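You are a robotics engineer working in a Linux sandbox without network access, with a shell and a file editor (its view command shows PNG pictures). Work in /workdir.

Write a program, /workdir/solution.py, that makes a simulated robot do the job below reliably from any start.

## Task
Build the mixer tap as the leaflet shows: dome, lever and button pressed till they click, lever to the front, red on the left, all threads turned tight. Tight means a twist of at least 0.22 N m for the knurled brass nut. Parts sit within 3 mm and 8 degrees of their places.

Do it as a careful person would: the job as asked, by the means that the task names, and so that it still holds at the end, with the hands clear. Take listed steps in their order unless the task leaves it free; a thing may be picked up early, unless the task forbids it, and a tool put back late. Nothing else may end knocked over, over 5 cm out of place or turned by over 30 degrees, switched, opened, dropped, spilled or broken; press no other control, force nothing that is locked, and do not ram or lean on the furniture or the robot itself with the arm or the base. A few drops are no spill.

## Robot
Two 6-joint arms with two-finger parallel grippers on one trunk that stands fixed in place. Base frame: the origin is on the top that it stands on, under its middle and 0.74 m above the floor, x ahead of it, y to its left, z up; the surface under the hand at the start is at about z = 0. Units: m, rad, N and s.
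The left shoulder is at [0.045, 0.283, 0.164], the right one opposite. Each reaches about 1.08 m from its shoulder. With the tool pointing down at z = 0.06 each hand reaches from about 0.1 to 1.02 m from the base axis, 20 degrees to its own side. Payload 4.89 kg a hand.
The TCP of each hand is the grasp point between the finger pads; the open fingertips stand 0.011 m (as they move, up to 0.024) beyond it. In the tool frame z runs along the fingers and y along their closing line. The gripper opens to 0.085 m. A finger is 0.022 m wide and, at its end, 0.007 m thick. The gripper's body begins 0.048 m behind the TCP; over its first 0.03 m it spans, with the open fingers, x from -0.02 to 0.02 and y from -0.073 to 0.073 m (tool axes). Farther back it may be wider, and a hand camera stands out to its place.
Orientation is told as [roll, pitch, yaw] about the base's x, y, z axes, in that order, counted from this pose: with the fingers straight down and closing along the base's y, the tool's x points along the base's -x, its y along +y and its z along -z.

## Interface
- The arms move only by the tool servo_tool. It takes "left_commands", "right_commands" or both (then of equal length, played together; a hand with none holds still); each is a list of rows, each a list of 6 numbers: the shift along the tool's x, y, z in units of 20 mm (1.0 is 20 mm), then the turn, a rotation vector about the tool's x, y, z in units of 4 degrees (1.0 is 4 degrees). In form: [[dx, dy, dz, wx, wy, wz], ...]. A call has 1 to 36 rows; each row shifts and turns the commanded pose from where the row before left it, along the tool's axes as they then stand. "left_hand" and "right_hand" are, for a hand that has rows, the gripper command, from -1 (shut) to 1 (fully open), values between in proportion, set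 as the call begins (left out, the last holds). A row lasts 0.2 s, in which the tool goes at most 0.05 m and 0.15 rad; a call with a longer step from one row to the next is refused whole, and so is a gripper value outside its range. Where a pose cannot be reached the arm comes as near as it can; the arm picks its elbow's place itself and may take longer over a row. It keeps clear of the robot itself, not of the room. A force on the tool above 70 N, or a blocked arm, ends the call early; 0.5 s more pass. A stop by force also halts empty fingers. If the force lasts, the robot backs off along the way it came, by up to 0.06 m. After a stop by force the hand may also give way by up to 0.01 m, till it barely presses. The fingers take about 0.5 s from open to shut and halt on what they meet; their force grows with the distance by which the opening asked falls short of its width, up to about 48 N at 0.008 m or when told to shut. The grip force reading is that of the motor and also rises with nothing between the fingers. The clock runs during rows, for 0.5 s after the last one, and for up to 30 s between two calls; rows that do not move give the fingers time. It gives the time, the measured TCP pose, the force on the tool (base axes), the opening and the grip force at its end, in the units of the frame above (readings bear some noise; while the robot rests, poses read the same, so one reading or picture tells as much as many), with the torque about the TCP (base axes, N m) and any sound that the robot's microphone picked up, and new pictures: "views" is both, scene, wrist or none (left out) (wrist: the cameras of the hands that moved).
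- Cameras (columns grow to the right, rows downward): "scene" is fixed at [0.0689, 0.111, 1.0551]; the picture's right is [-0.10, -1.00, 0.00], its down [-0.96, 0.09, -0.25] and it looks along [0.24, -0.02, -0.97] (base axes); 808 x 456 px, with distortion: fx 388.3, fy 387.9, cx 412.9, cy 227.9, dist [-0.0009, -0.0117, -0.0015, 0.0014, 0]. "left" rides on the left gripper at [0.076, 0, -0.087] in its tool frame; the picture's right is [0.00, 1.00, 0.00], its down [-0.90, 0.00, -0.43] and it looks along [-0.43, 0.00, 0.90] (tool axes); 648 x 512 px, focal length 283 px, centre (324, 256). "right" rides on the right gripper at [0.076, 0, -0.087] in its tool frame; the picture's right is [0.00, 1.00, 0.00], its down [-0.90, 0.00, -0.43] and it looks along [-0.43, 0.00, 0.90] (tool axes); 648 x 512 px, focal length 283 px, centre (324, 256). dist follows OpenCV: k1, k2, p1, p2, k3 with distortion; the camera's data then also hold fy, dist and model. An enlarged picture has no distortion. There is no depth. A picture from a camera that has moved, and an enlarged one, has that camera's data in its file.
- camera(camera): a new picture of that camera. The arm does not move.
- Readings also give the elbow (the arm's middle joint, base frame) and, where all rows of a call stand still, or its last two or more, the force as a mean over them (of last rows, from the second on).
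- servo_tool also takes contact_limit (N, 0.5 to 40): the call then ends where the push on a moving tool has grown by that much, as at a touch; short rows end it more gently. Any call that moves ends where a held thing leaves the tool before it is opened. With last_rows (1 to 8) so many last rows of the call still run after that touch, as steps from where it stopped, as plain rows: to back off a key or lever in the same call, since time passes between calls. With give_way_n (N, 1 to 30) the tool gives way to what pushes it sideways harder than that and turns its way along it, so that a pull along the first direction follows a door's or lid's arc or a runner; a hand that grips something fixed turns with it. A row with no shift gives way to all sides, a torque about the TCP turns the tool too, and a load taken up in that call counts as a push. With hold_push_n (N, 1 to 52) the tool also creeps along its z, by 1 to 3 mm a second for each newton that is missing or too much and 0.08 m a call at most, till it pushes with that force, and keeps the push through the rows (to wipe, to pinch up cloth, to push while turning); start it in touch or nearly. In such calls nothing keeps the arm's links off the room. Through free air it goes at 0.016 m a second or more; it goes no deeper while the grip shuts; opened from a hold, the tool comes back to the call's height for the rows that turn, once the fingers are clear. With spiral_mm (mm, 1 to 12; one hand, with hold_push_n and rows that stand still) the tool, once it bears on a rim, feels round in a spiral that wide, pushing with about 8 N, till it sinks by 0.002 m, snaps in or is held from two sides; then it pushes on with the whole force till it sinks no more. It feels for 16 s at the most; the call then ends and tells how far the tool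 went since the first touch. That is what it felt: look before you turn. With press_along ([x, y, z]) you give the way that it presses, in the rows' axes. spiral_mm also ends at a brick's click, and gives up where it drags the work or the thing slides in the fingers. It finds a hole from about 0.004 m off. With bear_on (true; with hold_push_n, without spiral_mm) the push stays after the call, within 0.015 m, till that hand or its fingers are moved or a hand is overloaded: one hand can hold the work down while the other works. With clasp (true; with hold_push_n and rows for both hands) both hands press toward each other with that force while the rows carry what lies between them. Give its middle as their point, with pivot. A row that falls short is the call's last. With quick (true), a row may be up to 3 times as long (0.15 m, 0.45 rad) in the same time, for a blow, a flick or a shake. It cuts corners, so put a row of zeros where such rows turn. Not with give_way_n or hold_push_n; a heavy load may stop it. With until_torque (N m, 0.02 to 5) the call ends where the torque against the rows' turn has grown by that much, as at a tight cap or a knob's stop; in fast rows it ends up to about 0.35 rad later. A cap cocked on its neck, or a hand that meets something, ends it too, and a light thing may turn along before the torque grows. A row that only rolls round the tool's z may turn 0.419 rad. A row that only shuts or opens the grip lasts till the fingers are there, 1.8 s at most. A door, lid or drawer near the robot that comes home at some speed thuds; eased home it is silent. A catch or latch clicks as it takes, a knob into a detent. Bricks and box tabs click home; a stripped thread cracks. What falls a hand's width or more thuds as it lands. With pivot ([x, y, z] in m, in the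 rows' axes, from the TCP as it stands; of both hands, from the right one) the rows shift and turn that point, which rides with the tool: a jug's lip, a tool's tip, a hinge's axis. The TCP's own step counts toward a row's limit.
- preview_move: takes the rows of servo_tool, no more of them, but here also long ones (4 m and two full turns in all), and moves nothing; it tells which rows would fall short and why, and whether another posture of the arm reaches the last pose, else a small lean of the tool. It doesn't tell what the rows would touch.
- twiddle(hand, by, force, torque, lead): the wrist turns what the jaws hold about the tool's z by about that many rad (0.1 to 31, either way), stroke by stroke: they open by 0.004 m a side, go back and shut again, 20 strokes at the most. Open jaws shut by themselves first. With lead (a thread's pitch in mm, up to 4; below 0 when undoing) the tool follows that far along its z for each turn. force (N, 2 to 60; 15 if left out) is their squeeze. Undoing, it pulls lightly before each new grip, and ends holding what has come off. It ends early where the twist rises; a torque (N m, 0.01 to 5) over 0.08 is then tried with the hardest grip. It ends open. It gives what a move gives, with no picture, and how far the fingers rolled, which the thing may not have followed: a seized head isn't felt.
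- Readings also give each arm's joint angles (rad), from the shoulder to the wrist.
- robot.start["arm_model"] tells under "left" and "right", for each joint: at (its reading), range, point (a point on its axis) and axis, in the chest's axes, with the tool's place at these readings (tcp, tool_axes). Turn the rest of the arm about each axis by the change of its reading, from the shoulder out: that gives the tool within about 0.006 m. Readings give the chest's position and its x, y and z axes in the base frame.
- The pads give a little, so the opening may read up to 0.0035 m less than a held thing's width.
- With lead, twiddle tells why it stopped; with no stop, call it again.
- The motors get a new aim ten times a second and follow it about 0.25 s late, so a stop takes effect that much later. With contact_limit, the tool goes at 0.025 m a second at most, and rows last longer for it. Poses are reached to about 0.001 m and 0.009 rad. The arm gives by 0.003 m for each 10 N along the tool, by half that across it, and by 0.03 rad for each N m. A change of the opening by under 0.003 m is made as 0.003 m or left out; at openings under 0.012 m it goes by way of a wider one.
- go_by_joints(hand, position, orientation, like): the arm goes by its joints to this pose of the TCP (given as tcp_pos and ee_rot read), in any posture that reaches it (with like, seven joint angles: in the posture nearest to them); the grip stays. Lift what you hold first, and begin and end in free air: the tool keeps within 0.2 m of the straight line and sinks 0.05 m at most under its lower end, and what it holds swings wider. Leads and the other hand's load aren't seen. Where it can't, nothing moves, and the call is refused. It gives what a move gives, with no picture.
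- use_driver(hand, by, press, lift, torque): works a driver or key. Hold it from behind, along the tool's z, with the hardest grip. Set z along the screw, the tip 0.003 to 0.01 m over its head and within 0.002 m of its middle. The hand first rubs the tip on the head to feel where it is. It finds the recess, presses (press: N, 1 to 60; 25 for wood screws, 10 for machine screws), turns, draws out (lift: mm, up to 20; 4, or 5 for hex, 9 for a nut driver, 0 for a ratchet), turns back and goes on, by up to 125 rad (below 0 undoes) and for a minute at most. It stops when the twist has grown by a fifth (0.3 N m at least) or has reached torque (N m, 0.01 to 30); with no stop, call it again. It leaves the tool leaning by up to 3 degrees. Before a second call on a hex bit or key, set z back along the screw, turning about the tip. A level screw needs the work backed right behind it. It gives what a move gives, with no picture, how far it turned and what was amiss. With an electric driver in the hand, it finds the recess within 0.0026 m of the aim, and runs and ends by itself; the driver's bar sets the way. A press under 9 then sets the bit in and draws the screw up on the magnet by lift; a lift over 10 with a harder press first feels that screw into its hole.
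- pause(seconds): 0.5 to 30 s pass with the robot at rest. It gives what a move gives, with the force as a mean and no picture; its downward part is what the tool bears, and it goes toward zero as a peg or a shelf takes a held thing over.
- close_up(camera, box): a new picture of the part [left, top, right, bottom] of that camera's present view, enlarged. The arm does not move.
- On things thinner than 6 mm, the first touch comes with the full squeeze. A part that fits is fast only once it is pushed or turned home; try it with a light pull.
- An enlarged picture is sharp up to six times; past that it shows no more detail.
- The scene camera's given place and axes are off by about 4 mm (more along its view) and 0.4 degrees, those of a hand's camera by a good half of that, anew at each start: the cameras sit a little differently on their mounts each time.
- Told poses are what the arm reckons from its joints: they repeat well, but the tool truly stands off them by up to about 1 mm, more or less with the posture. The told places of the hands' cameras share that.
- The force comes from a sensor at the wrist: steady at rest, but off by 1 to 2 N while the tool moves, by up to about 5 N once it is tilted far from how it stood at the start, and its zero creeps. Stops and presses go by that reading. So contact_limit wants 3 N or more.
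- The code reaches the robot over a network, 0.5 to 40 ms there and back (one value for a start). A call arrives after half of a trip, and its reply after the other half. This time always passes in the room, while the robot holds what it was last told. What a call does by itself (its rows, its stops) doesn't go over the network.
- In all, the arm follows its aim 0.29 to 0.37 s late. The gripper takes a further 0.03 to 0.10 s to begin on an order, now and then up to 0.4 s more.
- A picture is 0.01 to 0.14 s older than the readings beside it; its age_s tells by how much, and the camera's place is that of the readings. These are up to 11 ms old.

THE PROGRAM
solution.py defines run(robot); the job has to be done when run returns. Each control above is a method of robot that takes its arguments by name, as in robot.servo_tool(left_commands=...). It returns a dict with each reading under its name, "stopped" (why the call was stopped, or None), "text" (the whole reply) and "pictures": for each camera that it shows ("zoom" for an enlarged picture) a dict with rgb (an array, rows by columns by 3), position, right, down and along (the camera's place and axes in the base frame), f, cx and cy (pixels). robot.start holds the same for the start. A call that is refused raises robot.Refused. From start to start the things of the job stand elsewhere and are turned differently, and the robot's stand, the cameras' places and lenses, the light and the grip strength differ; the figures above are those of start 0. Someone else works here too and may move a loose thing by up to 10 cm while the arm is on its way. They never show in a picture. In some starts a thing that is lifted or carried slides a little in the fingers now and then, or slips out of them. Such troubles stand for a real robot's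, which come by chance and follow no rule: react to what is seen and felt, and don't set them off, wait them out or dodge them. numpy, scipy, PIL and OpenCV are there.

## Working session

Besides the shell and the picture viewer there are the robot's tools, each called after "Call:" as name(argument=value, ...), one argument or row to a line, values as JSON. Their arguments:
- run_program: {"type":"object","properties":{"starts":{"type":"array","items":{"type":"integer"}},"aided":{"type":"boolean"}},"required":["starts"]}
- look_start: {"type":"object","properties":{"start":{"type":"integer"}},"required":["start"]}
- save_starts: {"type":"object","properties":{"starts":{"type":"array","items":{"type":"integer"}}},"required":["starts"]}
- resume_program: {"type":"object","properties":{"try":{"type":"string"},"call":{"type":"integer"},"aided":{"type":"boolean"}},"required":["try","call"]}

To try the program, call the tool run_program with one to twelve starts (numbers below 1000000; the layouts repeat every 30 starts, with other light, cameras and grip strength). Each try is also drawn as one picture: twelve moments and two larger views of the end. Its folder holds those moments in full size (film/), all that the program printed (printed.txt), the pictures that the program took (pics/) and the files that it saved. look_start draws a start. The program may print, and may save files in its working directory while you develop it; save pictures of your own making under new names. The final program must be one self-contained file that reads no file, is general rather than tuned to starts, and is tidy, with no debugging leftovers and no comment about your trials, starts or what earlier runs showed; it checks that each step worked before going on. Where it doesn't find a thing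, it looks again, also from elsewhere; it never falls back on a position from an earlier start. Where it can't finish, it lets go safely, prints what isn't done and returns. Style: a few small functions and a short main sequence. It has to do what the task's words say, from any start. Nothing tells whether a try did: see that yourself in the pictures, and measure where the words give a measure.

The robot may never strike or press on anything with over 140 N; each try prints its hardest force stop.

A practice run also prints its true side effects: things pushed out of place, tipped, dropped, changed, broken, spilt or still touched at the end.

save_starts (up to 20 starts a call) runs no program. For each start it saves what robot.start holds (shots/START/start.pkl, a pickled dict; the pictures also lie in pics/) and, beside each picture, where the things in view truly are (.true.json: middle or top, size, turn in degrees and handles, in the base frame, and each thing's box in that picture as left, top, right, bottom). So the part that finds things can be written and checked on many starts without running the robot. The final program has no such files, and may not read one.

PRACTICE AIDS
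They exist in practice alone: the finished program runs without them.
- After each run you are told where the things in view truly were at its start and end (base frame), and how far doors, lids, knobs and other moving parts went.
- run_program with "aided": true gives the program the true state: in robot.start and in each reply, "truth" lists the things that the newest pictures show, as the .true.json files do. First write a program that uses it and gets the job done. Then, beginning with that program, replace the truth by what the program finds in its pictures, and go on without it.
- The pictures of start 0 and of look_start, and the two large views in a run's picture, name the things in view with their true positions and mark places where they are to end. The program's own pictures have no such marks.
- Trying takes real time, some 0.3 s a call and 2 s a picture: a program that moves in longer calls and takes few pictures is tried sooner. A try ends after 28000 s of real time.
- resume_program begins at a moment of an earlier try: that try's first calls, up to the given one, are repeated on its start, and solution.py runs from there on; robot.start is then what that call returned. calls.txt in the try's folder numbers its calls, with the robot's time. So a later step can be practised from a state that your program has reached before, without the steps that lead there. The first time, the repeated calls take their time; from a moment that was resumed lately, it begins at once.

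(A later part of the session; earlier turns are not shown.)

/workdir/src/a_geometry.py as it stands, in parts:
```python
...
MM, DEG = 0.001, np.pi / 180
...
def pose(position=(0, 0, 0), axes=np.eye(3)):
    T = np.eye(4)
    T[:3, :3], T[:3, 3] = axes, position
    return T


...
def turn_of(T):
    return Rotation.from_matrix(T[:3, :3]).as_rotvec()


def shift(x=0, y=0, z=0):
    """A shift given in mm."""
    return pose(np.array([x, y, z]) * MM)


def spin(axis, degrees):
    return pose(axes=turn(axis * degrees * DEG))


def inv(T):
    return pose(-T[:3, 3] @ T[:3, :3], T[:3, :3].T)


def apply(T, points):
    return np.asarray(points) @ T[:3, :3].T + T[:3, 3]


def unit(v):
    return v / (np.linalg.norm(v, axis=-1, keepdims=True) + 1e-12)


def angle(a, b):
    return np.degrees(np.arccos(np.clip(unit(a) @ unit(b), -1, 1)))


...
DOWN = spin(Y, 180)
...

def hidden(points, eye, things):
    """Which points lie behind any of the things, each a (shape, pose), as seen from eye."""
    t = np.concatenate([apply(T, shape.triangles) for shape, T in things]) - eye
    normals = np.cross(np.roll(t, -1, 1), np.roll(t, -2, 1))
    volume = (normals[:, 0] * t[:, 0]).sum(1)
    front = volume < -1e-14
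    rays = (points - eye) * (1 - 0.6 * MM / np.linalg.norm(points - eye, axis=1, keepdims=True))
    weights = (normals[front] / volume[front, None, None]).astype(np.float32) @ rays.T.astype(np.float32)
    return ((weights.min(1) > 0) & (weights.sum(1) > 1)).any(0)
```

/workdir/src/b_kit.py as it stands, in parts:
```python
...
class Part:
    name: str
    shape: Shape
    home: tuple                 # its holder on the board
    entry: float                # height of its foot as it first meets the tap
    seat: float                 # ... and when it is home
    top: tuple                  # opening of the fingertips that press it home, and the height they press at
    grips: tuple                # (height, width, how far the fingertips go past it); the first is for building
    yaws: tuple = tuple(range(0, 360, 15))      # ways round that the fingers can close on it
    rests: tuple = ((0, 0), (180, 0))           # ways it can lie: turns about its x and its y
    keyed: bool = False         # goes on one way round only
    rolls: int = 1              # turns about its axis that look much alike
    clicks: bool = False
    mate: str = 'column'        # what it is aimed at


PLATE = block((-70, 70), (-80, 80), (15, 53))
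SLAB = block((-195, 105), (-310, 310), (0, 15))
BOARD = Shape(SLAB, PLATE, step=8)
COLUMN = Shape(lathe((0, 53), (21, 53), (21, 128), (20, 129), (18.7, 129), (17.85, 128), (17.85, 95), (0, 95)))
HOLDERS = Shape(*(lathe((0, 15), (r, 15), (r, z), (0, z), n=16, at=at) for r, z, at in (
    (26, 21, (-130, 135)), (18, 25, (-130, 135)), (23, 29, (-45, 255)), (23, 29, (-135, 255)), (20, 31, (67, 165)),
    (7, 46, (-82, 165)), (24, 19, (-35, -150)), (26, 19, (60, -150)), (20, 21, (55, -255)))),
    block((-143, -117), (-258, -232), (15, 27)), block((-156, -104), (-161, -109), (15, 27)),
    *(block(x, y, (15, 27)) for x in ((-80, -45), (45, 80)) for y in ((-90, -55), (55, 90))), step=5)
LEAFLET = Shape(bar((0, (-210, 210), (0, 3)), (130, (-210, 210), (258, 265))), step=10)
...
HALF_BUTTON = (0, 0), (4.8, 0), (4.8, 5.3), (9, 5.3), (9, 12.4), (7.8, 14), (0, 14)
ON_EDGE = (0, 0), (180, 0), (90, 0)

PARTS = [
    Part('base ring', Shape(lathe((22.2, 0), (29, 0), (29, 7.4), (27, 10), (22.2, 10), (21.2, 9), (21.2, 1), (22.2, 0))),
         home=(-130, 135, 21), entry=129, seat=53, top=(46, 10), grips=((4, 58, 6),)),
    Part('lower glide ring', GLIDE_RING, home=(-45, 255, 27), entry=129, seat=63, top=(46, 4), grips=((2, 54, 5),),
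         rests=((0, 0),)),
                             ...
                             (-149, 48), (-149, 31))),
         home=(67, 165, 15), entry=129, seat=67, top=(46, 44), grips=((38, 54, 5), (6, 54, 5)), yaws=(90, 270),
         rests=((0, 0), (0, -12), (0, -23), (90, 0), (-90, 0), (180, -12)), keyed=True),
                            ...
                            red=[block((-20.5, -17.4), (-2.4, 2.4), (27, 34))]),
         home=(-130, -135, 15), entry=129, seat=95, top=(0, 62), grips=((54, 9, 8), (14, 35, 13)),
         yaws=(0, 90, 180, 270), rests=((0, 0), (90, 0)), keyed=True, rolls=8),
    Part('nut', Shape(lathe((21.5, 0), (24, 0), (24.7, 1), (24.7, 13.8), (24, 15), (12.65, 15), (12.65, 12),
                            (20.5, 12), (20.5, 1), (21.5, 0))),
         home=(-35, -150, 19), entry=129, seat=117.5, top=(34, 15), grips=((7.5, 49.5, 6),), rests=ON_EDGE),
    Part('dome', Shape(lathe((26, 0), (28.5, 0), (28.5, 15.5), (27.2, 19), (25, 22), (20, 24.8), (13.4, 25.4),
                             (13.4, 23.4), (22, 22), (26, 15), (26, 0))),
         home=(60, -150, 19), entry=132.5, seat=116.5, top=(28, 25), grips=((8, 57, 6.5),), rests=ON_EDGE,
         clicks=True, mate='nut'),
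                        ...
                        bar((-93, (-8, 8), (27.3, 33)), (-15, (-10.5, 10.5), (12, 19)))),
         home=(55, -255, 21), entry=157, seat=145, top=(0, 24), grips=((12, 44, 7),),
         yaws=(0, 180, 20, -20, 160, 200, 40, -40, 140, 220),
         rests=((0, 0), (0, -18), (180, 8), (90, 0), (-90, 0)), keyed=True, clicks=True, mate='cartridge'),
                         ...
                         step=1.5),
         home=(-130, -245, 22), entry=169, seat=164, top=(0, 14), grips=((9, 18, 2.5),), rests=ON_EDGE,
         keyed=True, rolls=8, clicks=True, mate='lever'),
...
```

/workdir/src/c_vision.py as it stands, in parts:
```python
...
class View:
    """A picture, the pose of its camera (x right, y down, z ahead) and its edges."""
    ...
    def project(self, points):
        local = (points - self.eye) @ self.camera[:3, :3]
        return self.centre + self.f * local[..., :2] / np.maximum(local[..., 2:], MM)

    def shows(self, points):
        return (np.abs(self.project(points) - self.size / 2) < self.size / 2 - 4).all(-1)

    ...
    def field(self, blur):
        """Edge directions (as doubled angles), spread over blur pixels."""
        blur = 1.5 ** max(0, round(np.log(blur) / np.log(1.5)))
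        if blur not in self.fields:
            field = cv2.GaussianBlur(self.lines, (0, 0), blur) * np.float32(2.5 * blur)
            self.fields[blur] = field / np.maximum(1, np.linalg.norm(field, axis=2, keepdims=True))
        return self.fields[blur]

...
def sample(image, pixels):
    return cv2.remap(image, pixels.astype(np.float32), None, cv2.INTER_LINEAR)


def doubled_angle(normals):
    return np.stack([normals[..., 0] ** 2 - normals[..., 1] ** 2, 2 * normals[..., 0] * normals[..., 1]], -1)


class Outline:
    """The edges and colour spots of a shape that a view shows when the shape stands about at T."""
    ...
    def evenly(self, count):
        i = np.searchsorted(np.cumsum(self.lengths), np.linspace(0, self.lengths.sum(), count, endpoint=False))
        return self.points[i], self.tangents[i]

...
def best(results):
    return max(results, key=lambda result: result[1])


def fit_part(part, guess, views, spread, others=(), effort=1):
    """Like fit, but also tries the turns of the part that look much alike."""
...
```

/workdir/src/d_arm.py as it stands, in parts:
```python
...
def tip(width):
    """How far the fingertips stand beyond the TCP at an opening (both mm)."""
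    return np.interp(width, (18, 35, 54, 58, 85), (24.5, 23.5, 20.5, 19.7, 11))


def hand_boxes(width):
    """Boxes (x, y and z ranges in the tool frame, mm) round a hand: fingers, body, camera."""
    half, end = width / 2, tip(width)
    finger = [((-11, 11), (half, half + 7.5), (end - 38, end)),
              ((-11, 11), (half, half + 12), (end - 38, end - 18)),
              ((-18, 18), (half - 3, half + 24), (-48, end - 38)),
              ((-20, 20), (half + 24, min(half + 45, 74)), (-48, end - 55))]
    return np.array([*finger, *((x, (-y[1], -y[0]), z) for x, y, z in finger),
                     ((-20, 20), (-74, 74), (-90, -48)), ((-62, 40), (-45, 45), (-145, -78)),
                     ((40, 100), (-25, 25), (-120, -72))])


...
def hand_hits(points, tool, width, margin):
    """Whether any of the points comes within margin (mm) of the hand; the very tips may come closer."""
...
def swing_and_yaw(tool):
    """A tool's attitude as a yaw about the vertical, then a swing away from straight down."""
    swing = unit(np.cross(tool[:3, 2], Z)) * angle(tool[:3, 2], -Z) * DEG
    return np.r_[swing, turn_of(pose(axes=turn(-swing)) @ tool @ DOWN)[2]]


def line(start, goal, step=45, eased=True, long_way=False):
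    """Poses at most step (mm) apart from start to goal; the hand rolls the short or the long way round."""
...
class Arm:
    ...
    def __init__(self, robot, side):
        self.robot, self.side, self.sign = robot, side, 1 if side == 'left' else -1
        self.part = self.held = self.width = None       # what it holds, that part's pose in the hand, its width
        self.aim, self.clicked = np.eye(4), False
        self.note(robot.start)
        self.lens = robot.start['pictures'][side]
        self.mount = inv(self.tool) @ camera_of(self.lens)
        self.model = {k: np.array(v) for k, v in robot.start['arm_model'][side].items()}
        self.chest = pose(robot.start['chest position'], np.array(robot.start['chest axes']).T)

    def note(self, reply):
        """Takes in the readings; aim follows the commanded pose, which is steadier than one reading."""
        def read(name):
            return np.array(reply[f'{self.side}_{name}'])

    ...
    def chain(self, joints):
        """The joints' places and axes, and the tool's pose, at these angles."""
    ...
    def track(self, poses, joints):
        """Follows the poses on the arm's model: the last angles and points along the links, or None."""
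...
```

View /workdir/pics/m1.png

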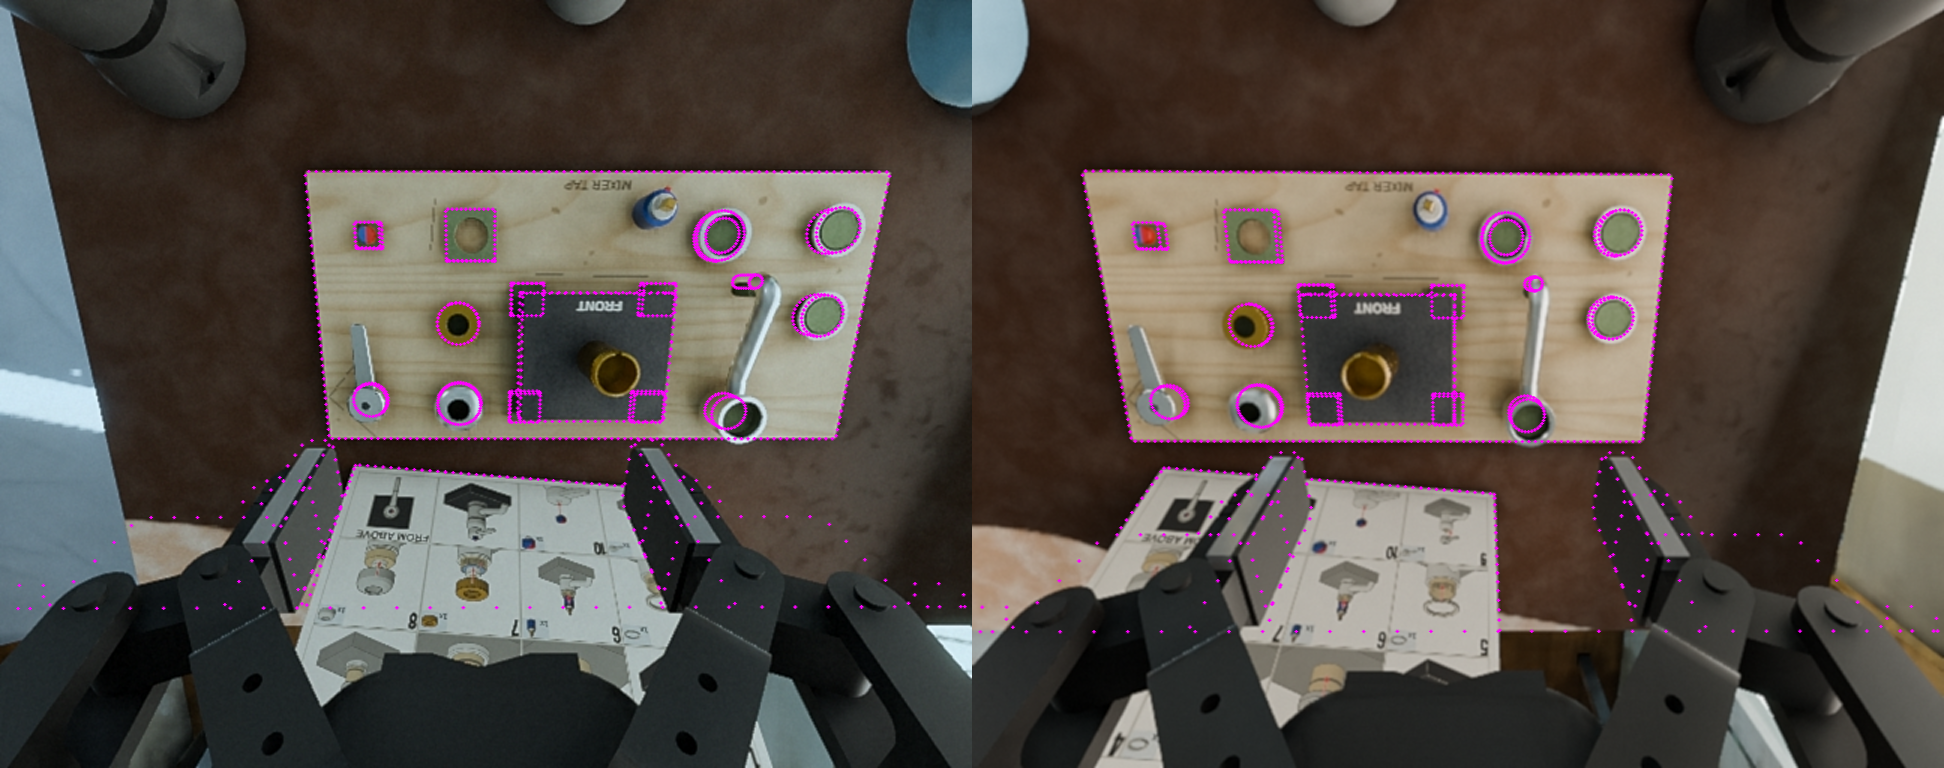

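```bash
cd /workdir; python - <<'E'
s=open('src/a_geometry.py').read()
s=s[:s.index('def hidden')]+'''def hidden(points, eye, things):
    """Which points lie behind any of the things, each a (shape, pose), as seen from eye."""
    if not len(points):
        return np.zeros(0, bool)
    rays = points - eye - 0.6 * MM * unit(points - eye)
    ahead, *sides = np.linalg.svd(rays.mean(0)[None])[2]
    ahead, sides = ahead * np.sign(rays.mean(0) @ ahead), np.r_[sides, -np.array(sides)]
    walls = (rays @ sides.T / (rays @ ahead)[:, None]).max(0)[:, None] * ahead - sides
    t = np.concatenate([apply(T, shape.triangles.reshape(-1, 3)) for shape, T in things]) - eye
    t = t.reshape(-1, 3, 3)[(t @ walls.T > 0).reshape(-1, 3, 4).any(1).all(1)]
    normals = np.cross(np.roll(t, -1, 1), np.roll(t, -2, 1))
    volume = (normals[:, 0] * t[:, 0]).sum(1)
    front = volume < -1e-14
    weights = (normals[front] / volume[front, None, None]).astype(np.float32) @ rays.T.astype(np.float32)
    return ((weights.min(1) > 0) & (weights.sum(1) > 1)).any(0)
'''
open('src/a_geometry.py','w').write(s)
s=open('src/b_kit.py').read()
s=s.replace("""    grips: tuple                # (height, width, how far the fingertips go past it); the first is for building
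    yaws: tuple = tuple(range(0, 360, 15))      # ways round that the fingers can close on it
""","""    grips: tuple                # (height, width, how far the fingertips go past it, yaws); the first is for building
""")
s=s.replace("ON_EDGE = (0, 0), (180, 0), (90, 0)","ON_EDGE = (0, 0), (180, 0), (90, 0)\nALL_ROUND = range(0, 360, 15)")
for a in ('(4, 58, 6','(2, 54, 5','(14, 35, 13','(7.5, 49.5, 6','(8, 57, 6.5','(9, 18, 2.5'): s=s.replace(a+')',a+', ALL_ROUND)')
s=s.replace("grips=((38, 54, 5), (6, 54, 5)), yaws=(90, 270),","grips=((38, 54, 5, (90, 270)), (6, 54, 5, (90, 270))),")
s=s.replace("(54, 9, 8)","(54, 9, 8, (0, 90, 180, 270))").replace("yaws=(0, 90, 180, 270), ","")
s=s.replace("""grips=((12, 44, 7),),
         yaws=(0, 180, 20, -20, 160, 200, 40, -40, 140, 220),""","""
         grips=((12, 44, 7, (0, 180, 20, -20, 160, 200, 40, -40, 140, 220)),),""")
open('src/b_kit.py','w').write(s)
s=open('src/d_arm.py').read()
s=s.replace("(-48, end - 38)","(-44, end - 38)").replace("(-48, end - 55)","(-45, end - 55)").replace("(-90, -48)","(-90, -44)")
open('src/d_arm.py','w').write(s)
E
cat > src/e_bench.py <<'E'


# ---------------------------------------------------------------- the bench: where things are

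SEEN = 0.42     # the least quality of a fit that counts as having seen a thing


class Bench:
    """The poses of the board, the leaflet and the parts, as last seen."""

    def __init__(self, board, leaflet):
        self.board, self.leaflet, self.places = board, leaflet, {}

    def things(self, but=None):
        return [(BOARD, self.board), (COLUMN, self.board), (HOLDERS, self.board), (LEAFLET, self.leaflet),
                *((part.shape, T) for part, T in self.places.items() if part is not but)]

    def floor(self, points):
        """Height of the table, the board or the tap's plate under each point."""
        local, height = apply(inv(self.board), points)[:, :2] / MM, np.zeros(len(points))
        for slab in (SLAB, PLATE):
            low, high = slab.min((0, 1)), slab.max((0, 1))
            height[((local > low[:2]) & (local < high[:2])).all(1)] = high[2] * MM
        return height

    def on_tap(self, part, T):
        """Whether a part at T sits on the tap, be it home or not."""
        local = inv(self.board) @ T
        return (np.hypot(*local[:2, 3]) < 3 * MM and angle(local[:3, 2], Z) < 10
                and part.seat - 4 < local[2, 3] / MM < part.entry - 1)


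def overhead(views):
    """The table as from straight above, 1 mm a pixel, pieced from views with the same eye."""
    eye, left, top, height = views[0].eye, -0.15, 0.7, 0.03
    x, y = np.meshgrid(np.arange(left, 0.85, MM), np.arange(top, -top, -MM))
    ground, rgb = np.dstack([x, y, 0 * x + height]), np.zeros((*x.shape, 3), np.uint8)
    for view in views:
        shown = view.shows(ground)
        rgb[shown] = sample(view.rgb, view.project(ground))[shown]
    return View(dict(rgb=rgb, f=(eye[2] - height) / MM, cx=(eye[0] - left) / MM + 0.5, cy=(top - eye[1]) / MM + 0.5),
                pose(eye, np.diag([1, -1, -1])))


def attitudes(part):
    """The ways that a part may lie, turned in steps that move its ends by some 8 mm."""
    for x, y in part.rests:
        round_from_above = x % 180 == 0 and np.ptp(part.shape.points[:, 0]) < 0.06
        steps = 1 if round_from_above else int(max(24, np.ptp(part.shape.points, axis=0).max() / 0.0026))
        for k in range(steps):
            yield spin(Z, 360 * k / steps) @ spin(Y, y) @ spin(X, x)


def sightings(part, view, floor, low, high):
    """Slides the part's outlines over an overhead view, between the corners low and high: (pose, score) of the peaks."""
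    cell, pad, layers = 0.003, 40, {}
    x, y = np.meshgrid(*(np.arange(a - pad * cell, b + pad * cell, cell) for a, b in zip(low, high)), indexing='ij')
    images = dict(zip('cs', cv2.split(view.field(2.5))), **view.colours)

    def layer(name, point):
        i, j, level = np.round(point / (cell, cell, 0.005)).astype(int) + (pad, pad, 0)
        if (name, level) not in layers:
            layers[name, level] = sample(images[name], view.project(np.dstack([x, y, 0 * x + level * 0.005])))
        return layers[name, level][i:len(x) - 2 * pad + i, j:x.shape[1] - 2 * pad + j]

    for T in attitudes(part):
        T = pose((*-apply(T, part.shape.middle)[:2], floor - apply(T, part.shape.cloud)[:, 2].min())) @ T
        outline = Outline(part.shape, pose(view.eye * (1, 1, 0)) @ T, view)
        points, tangents = outline.evenly(60)
        score = 0
        for point, (c, s) in zip(apply(T, points), doubled_angle(unit((tangents @ T[:3, :3].T)[:, 1::-1])).tolist()):
            score += (c * layer('c', point) + s * layer('s', point)) / 60
        for colour, spots in outline.spots.items():
            score += 0.2 * sum(layer(colour, spot) for spot in apply(T, spots)) / len(spots)
        peaks = np.argwhere(score == cv2.dilate(score, np.ones((9, 9))))
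        for i, j in peaks[np.argsort(-score[tuple(peaks.T)])[:12]]:
            yield pose((x[i + pad, j + pad], y[i + pad, j + pad], 0)) @ T, score[i, j]


def search(part, bench, viewpoints):
    """Looks for a part all over the table; viewpoints are lists of views. Gives its pose and the quality."""
    def is_free(T):
        middle = apply(T, part.shape.middle)
        behind = apply(inv(bench.leaflet), middle)
        return not (behind[0] > 0 and abs(behind[1]) < 0.21) and all(
            np.linalg.norm(middle - apply(U, other.shape.middle)) > 0.02
            for other, U in bench.places.items() if other is not part)

    def laid_down(T, eye):
        for _ in range(2):
            points, ray = apply(T, part.shape.cloud), apply(T, part.shape.middle) - eye
            T = pose(ray / ray[2] * (bench.floor(points) - points[:, 2]).max()) @ T
        return T

    guesses, tap = [], bench.board[:2, 3]
    for views in viewpoints:
        top = overhead(views)
        found = [*sightings(part, top, 0.008, (-0.03, -0.56), (0.72, 0.56)), *sightings(part, top, 0.053, tap - 0.08, tap + 0.08)]
        kept = []
        for T, _ in sorted(found, key=lambda sighting: -sighting[1]):
            T = laid_down(T, top.eye)
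            if is_free(T) and all(np.abs(apply(T, part.shape.points[::20]) - apply(U, part.shape.points[::20])).max() > 0.015
                                  for U in kept):
                kept.append(T)
            if len(kept) == 8:
                break
        guesses += kept
    others, fits = bench.things(but=part), []
    for T in guesses:
        views = closest(viewpoints, apply(T, part.shape.middle))
        fits.append((*fit(part.shape, T, views, (7, 7, 7, 12, 12 * part.keyed), others), views))
    T, _, views = best(fits)
    return fit_part(part, T, views, (3, 3, 3, 6, 6 * part.keyed), others, effort=2)


def closest(viewpoints, point):
    """From each viewpoint, the enlarged view that has the point nearest to its middle."""
    return [min(views[1:], key=lambda view: np.abs(view.project(point) / view.size - 0.5).max()) for views in viewpoints]
E
cat > src/f_plan.py <<'E'


# ---------------------------------------------------------------- planning

STANDOFF = shift(z=-70)     # from a grasp back to where the hand looks before it


@dataclass
class Grasp:
    tool: np.ndarray        # in the part's frame
    width: float
    opening: float
    for_building: bool
    cost: float


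def grasps(part):
    """For each way to close on the part, its variants: the deepest and widest first."""
    for k, (height, width, depth, yaws) in enumerate(part.grips):
        for yaw, lean in itertools.product(yaws, range(-168, 181, 12)):
            for_building = k == 0 and abs(lean) <= 36
            T = shift(z=height) @ spin(Z, yaw) @ spin(Y, lean) @ DOWN
            aside = np.clip(lean / 4, -6, 6) * for_building
            yield [Grasp(T @ shift(aside, 0, depth - less - tip(width)), width, width + slack, for_building,
                         4 * less + 12 - slack + 0.5 * abs(lean) * for_building)
                   for less, slack in itertools.product((0, 1.5, 3, 4.5), (12, 6)) if less < depth + abs(aside) / 3]


class Space:
    """What an arm has to keep clear of: the bench's things and the other hand."""

    def __init__(self, bench, but=None, hands=()):
        self.bench = bench
        self.points = np.concatenate([apply(T, shape.cloud) for shape, T in (*bench.things(but), *hands)])
        self.tree = cKDTree(self.points)

    def near(self, points, margin):
        return points[:, 2].min() < margin or np.isfinite(self.tree.query(points, distance_upper_bound=margin)[0]).any()

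    def blocks(self, tool, width, margin, load=None):
        """Whether the hand, or its load (points in the tool frame), comes within margin (mm) of anything."""
        corners = apply(tool, np.concatenate([list(itertools.product(*box)) for box in hand_boxes(width)]) * MM)
        return ((corners[:, 2] < self.bench.floor(corners) + 0.3 * margin * MM).any()
                or hand_hits(self.points, tool, width, margin)
                or load is not None and self.near(apply(tool, load), margin * MM))

    def reach(self, arm, poses, joints):
        """The joint angles after the poses, if the arm's links stay clear."""
        tracked = arm.track(poses, joints)
        return tracked[0] if tracked and not self.near(tracked[1], 0.065) else None

    def route(self, arm, start, joints, goal, width, load=None):
        """Up, across and down, no higher than need be: the poses and the last joint angles, or None."""
        for height in max(start[2, 3], goal[2, 3]) + np.arange(0, 0.3, 0.025):
            a, b = (pose((*T[:2, 3], height), T[:3, :3]) for T in (start, goal))
            up, down = line(start, a), line(b, goal)
            for long_way in (False, True):
                across = line(a, b, long_way=long_way)
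                last = self.reach(arm, up + across + down, joints)
                if last is None:
                    continue
                if any(self.blocks(T, width, 12, load) for T in across):
                    break
                return None if any(self.blocks(T, width, 2, load) for T in down) else (up + across + down, last)


def awkwardness(arm, tool):
    """How unwelcome a pose is to an arm; endless where its wrist would come too near its own base."""
    wrist = apply(tool, (0, 0, -0.242)) - arm.chain(arm.joints)[0][0] if False else apply(tool, (0, 0, -0.242)) - arm.base
    if np.hypot(*wrist[:2]) < 0.22:
        return np.inf
    roll = np.degrees(swing_and_yaw(tool)[3]) + 40 * arm.sign
    return angle(tool[:3, 2], -Z) + 0.1 * abs((roll + 180) % 360 - 180) + 150 * max(0, -arm.sign * tool[1, 3])


def fits_round(part, grasp):
    """Whether the open and the shut hand touch the part with nothing but the pads."""
    cloud = part.shape.cloud
    return not (hand_hits(cloud, grasp.tool, grasp.opening, 1) or hand_hits(cloud, grasp.tool, grasp.width + 2, 0))


def can_take(space, part, T, grasp):
    tool = T @ grasp.tool
    return (not space.blocks(tool, grasp.width, 2) and fits_round(part, grasp)
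            and not any(space.blocks(tool @ shift(z=-back), grasp.opening, 2) for back in (0, 15, 30, 50, 70)))


def seat_tools(arm, part, board, held):
    """The hand's poses with the held part home, the handiest first."""
    tools = [board @ shift(z=part.seat) @ spin(Z, yaw) @ inv(held) for yaw in ((0,) if part.keyed else range(0, 360, 30))]
    return sorted(tools, key=lambda tool: awkwardness(arm, tool) + 10 * np.linalg.norm(turn_of(tool @ inv(arm.aim))))


def load_of(part, held):
    return apply(held, part.shape.cloud[::3])
E
sed -i 's/ - arm.chain(arm.joints)\[0\]\[0\] if False else apply(tool, (0, 0, -0.242)) - arm.base/ - arm.base/' src/f_plan.py
python - <<'E'
s=open('/workdir/src/d_arm.py').read()
s=s.replace("np.array(robot.start['chest axes']).T)\n","np.array(robot.start['chest axes']).T)\n        self.base = apply(self.chest, self.model['point'][0])\n")
open('/workdir/src/d_arm.py','w').write(s)
E
grep -h -i "twiddle\|rolled\|twist" runs/01*/printed.txt | cut -c1-400 | sort -u | head -8; grep -h "heard" runs/01*/printed.txt | cut -c1-200 | sort -u | head
```

```text
['fingers rolled: 0.244', 'strokes: 2', 'stopped: the twist at the wrist rose to the torque asked for']
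['fingers rolled: 6.283', 'strokes: 4']
twiddle p [0.3847 0.0199 0.14  ] rot [ -0.23  -0.69 -19.77] F [-0.5 -0.3 -0.4] T [ 0.04 -0.06  0.03] w 0.0745 stop the twist at the wrist rose to the torque asked for
twiddle p [0.3849 0.0199 0.1397] rot [-0.52 -0.52  0.52] F [-0.5  0.1 -0.2] T [ 0.   -0.04  0.02] w 0.0745 stop None
twiddle p [0.3852 0.0197 0.1417] rot [ 0.11 -0.63  0.17] F [-0.1 -0.4 -0.6] T [ 0.07 -0.01  0.02] w 0.074 stop None
twiddle p [0.3852 0.0202 0.1407] rot [-0.52 -0.8   0.4 ] F [ 0.  -0.5 -0.5] T [0.07 0.01 0.04] w 0.0745 stop None
   13 [0.3849 0.0199 0.1372] [-4.1 -4.2 14.5] [0.03 0.   0.02] 0.0568 ['heard: snap']
   13 [0.3855 0.0205 0.1963] [-6.  -5.1 28.3] 0.018 ['heard: snap']
['heard: snap']
```

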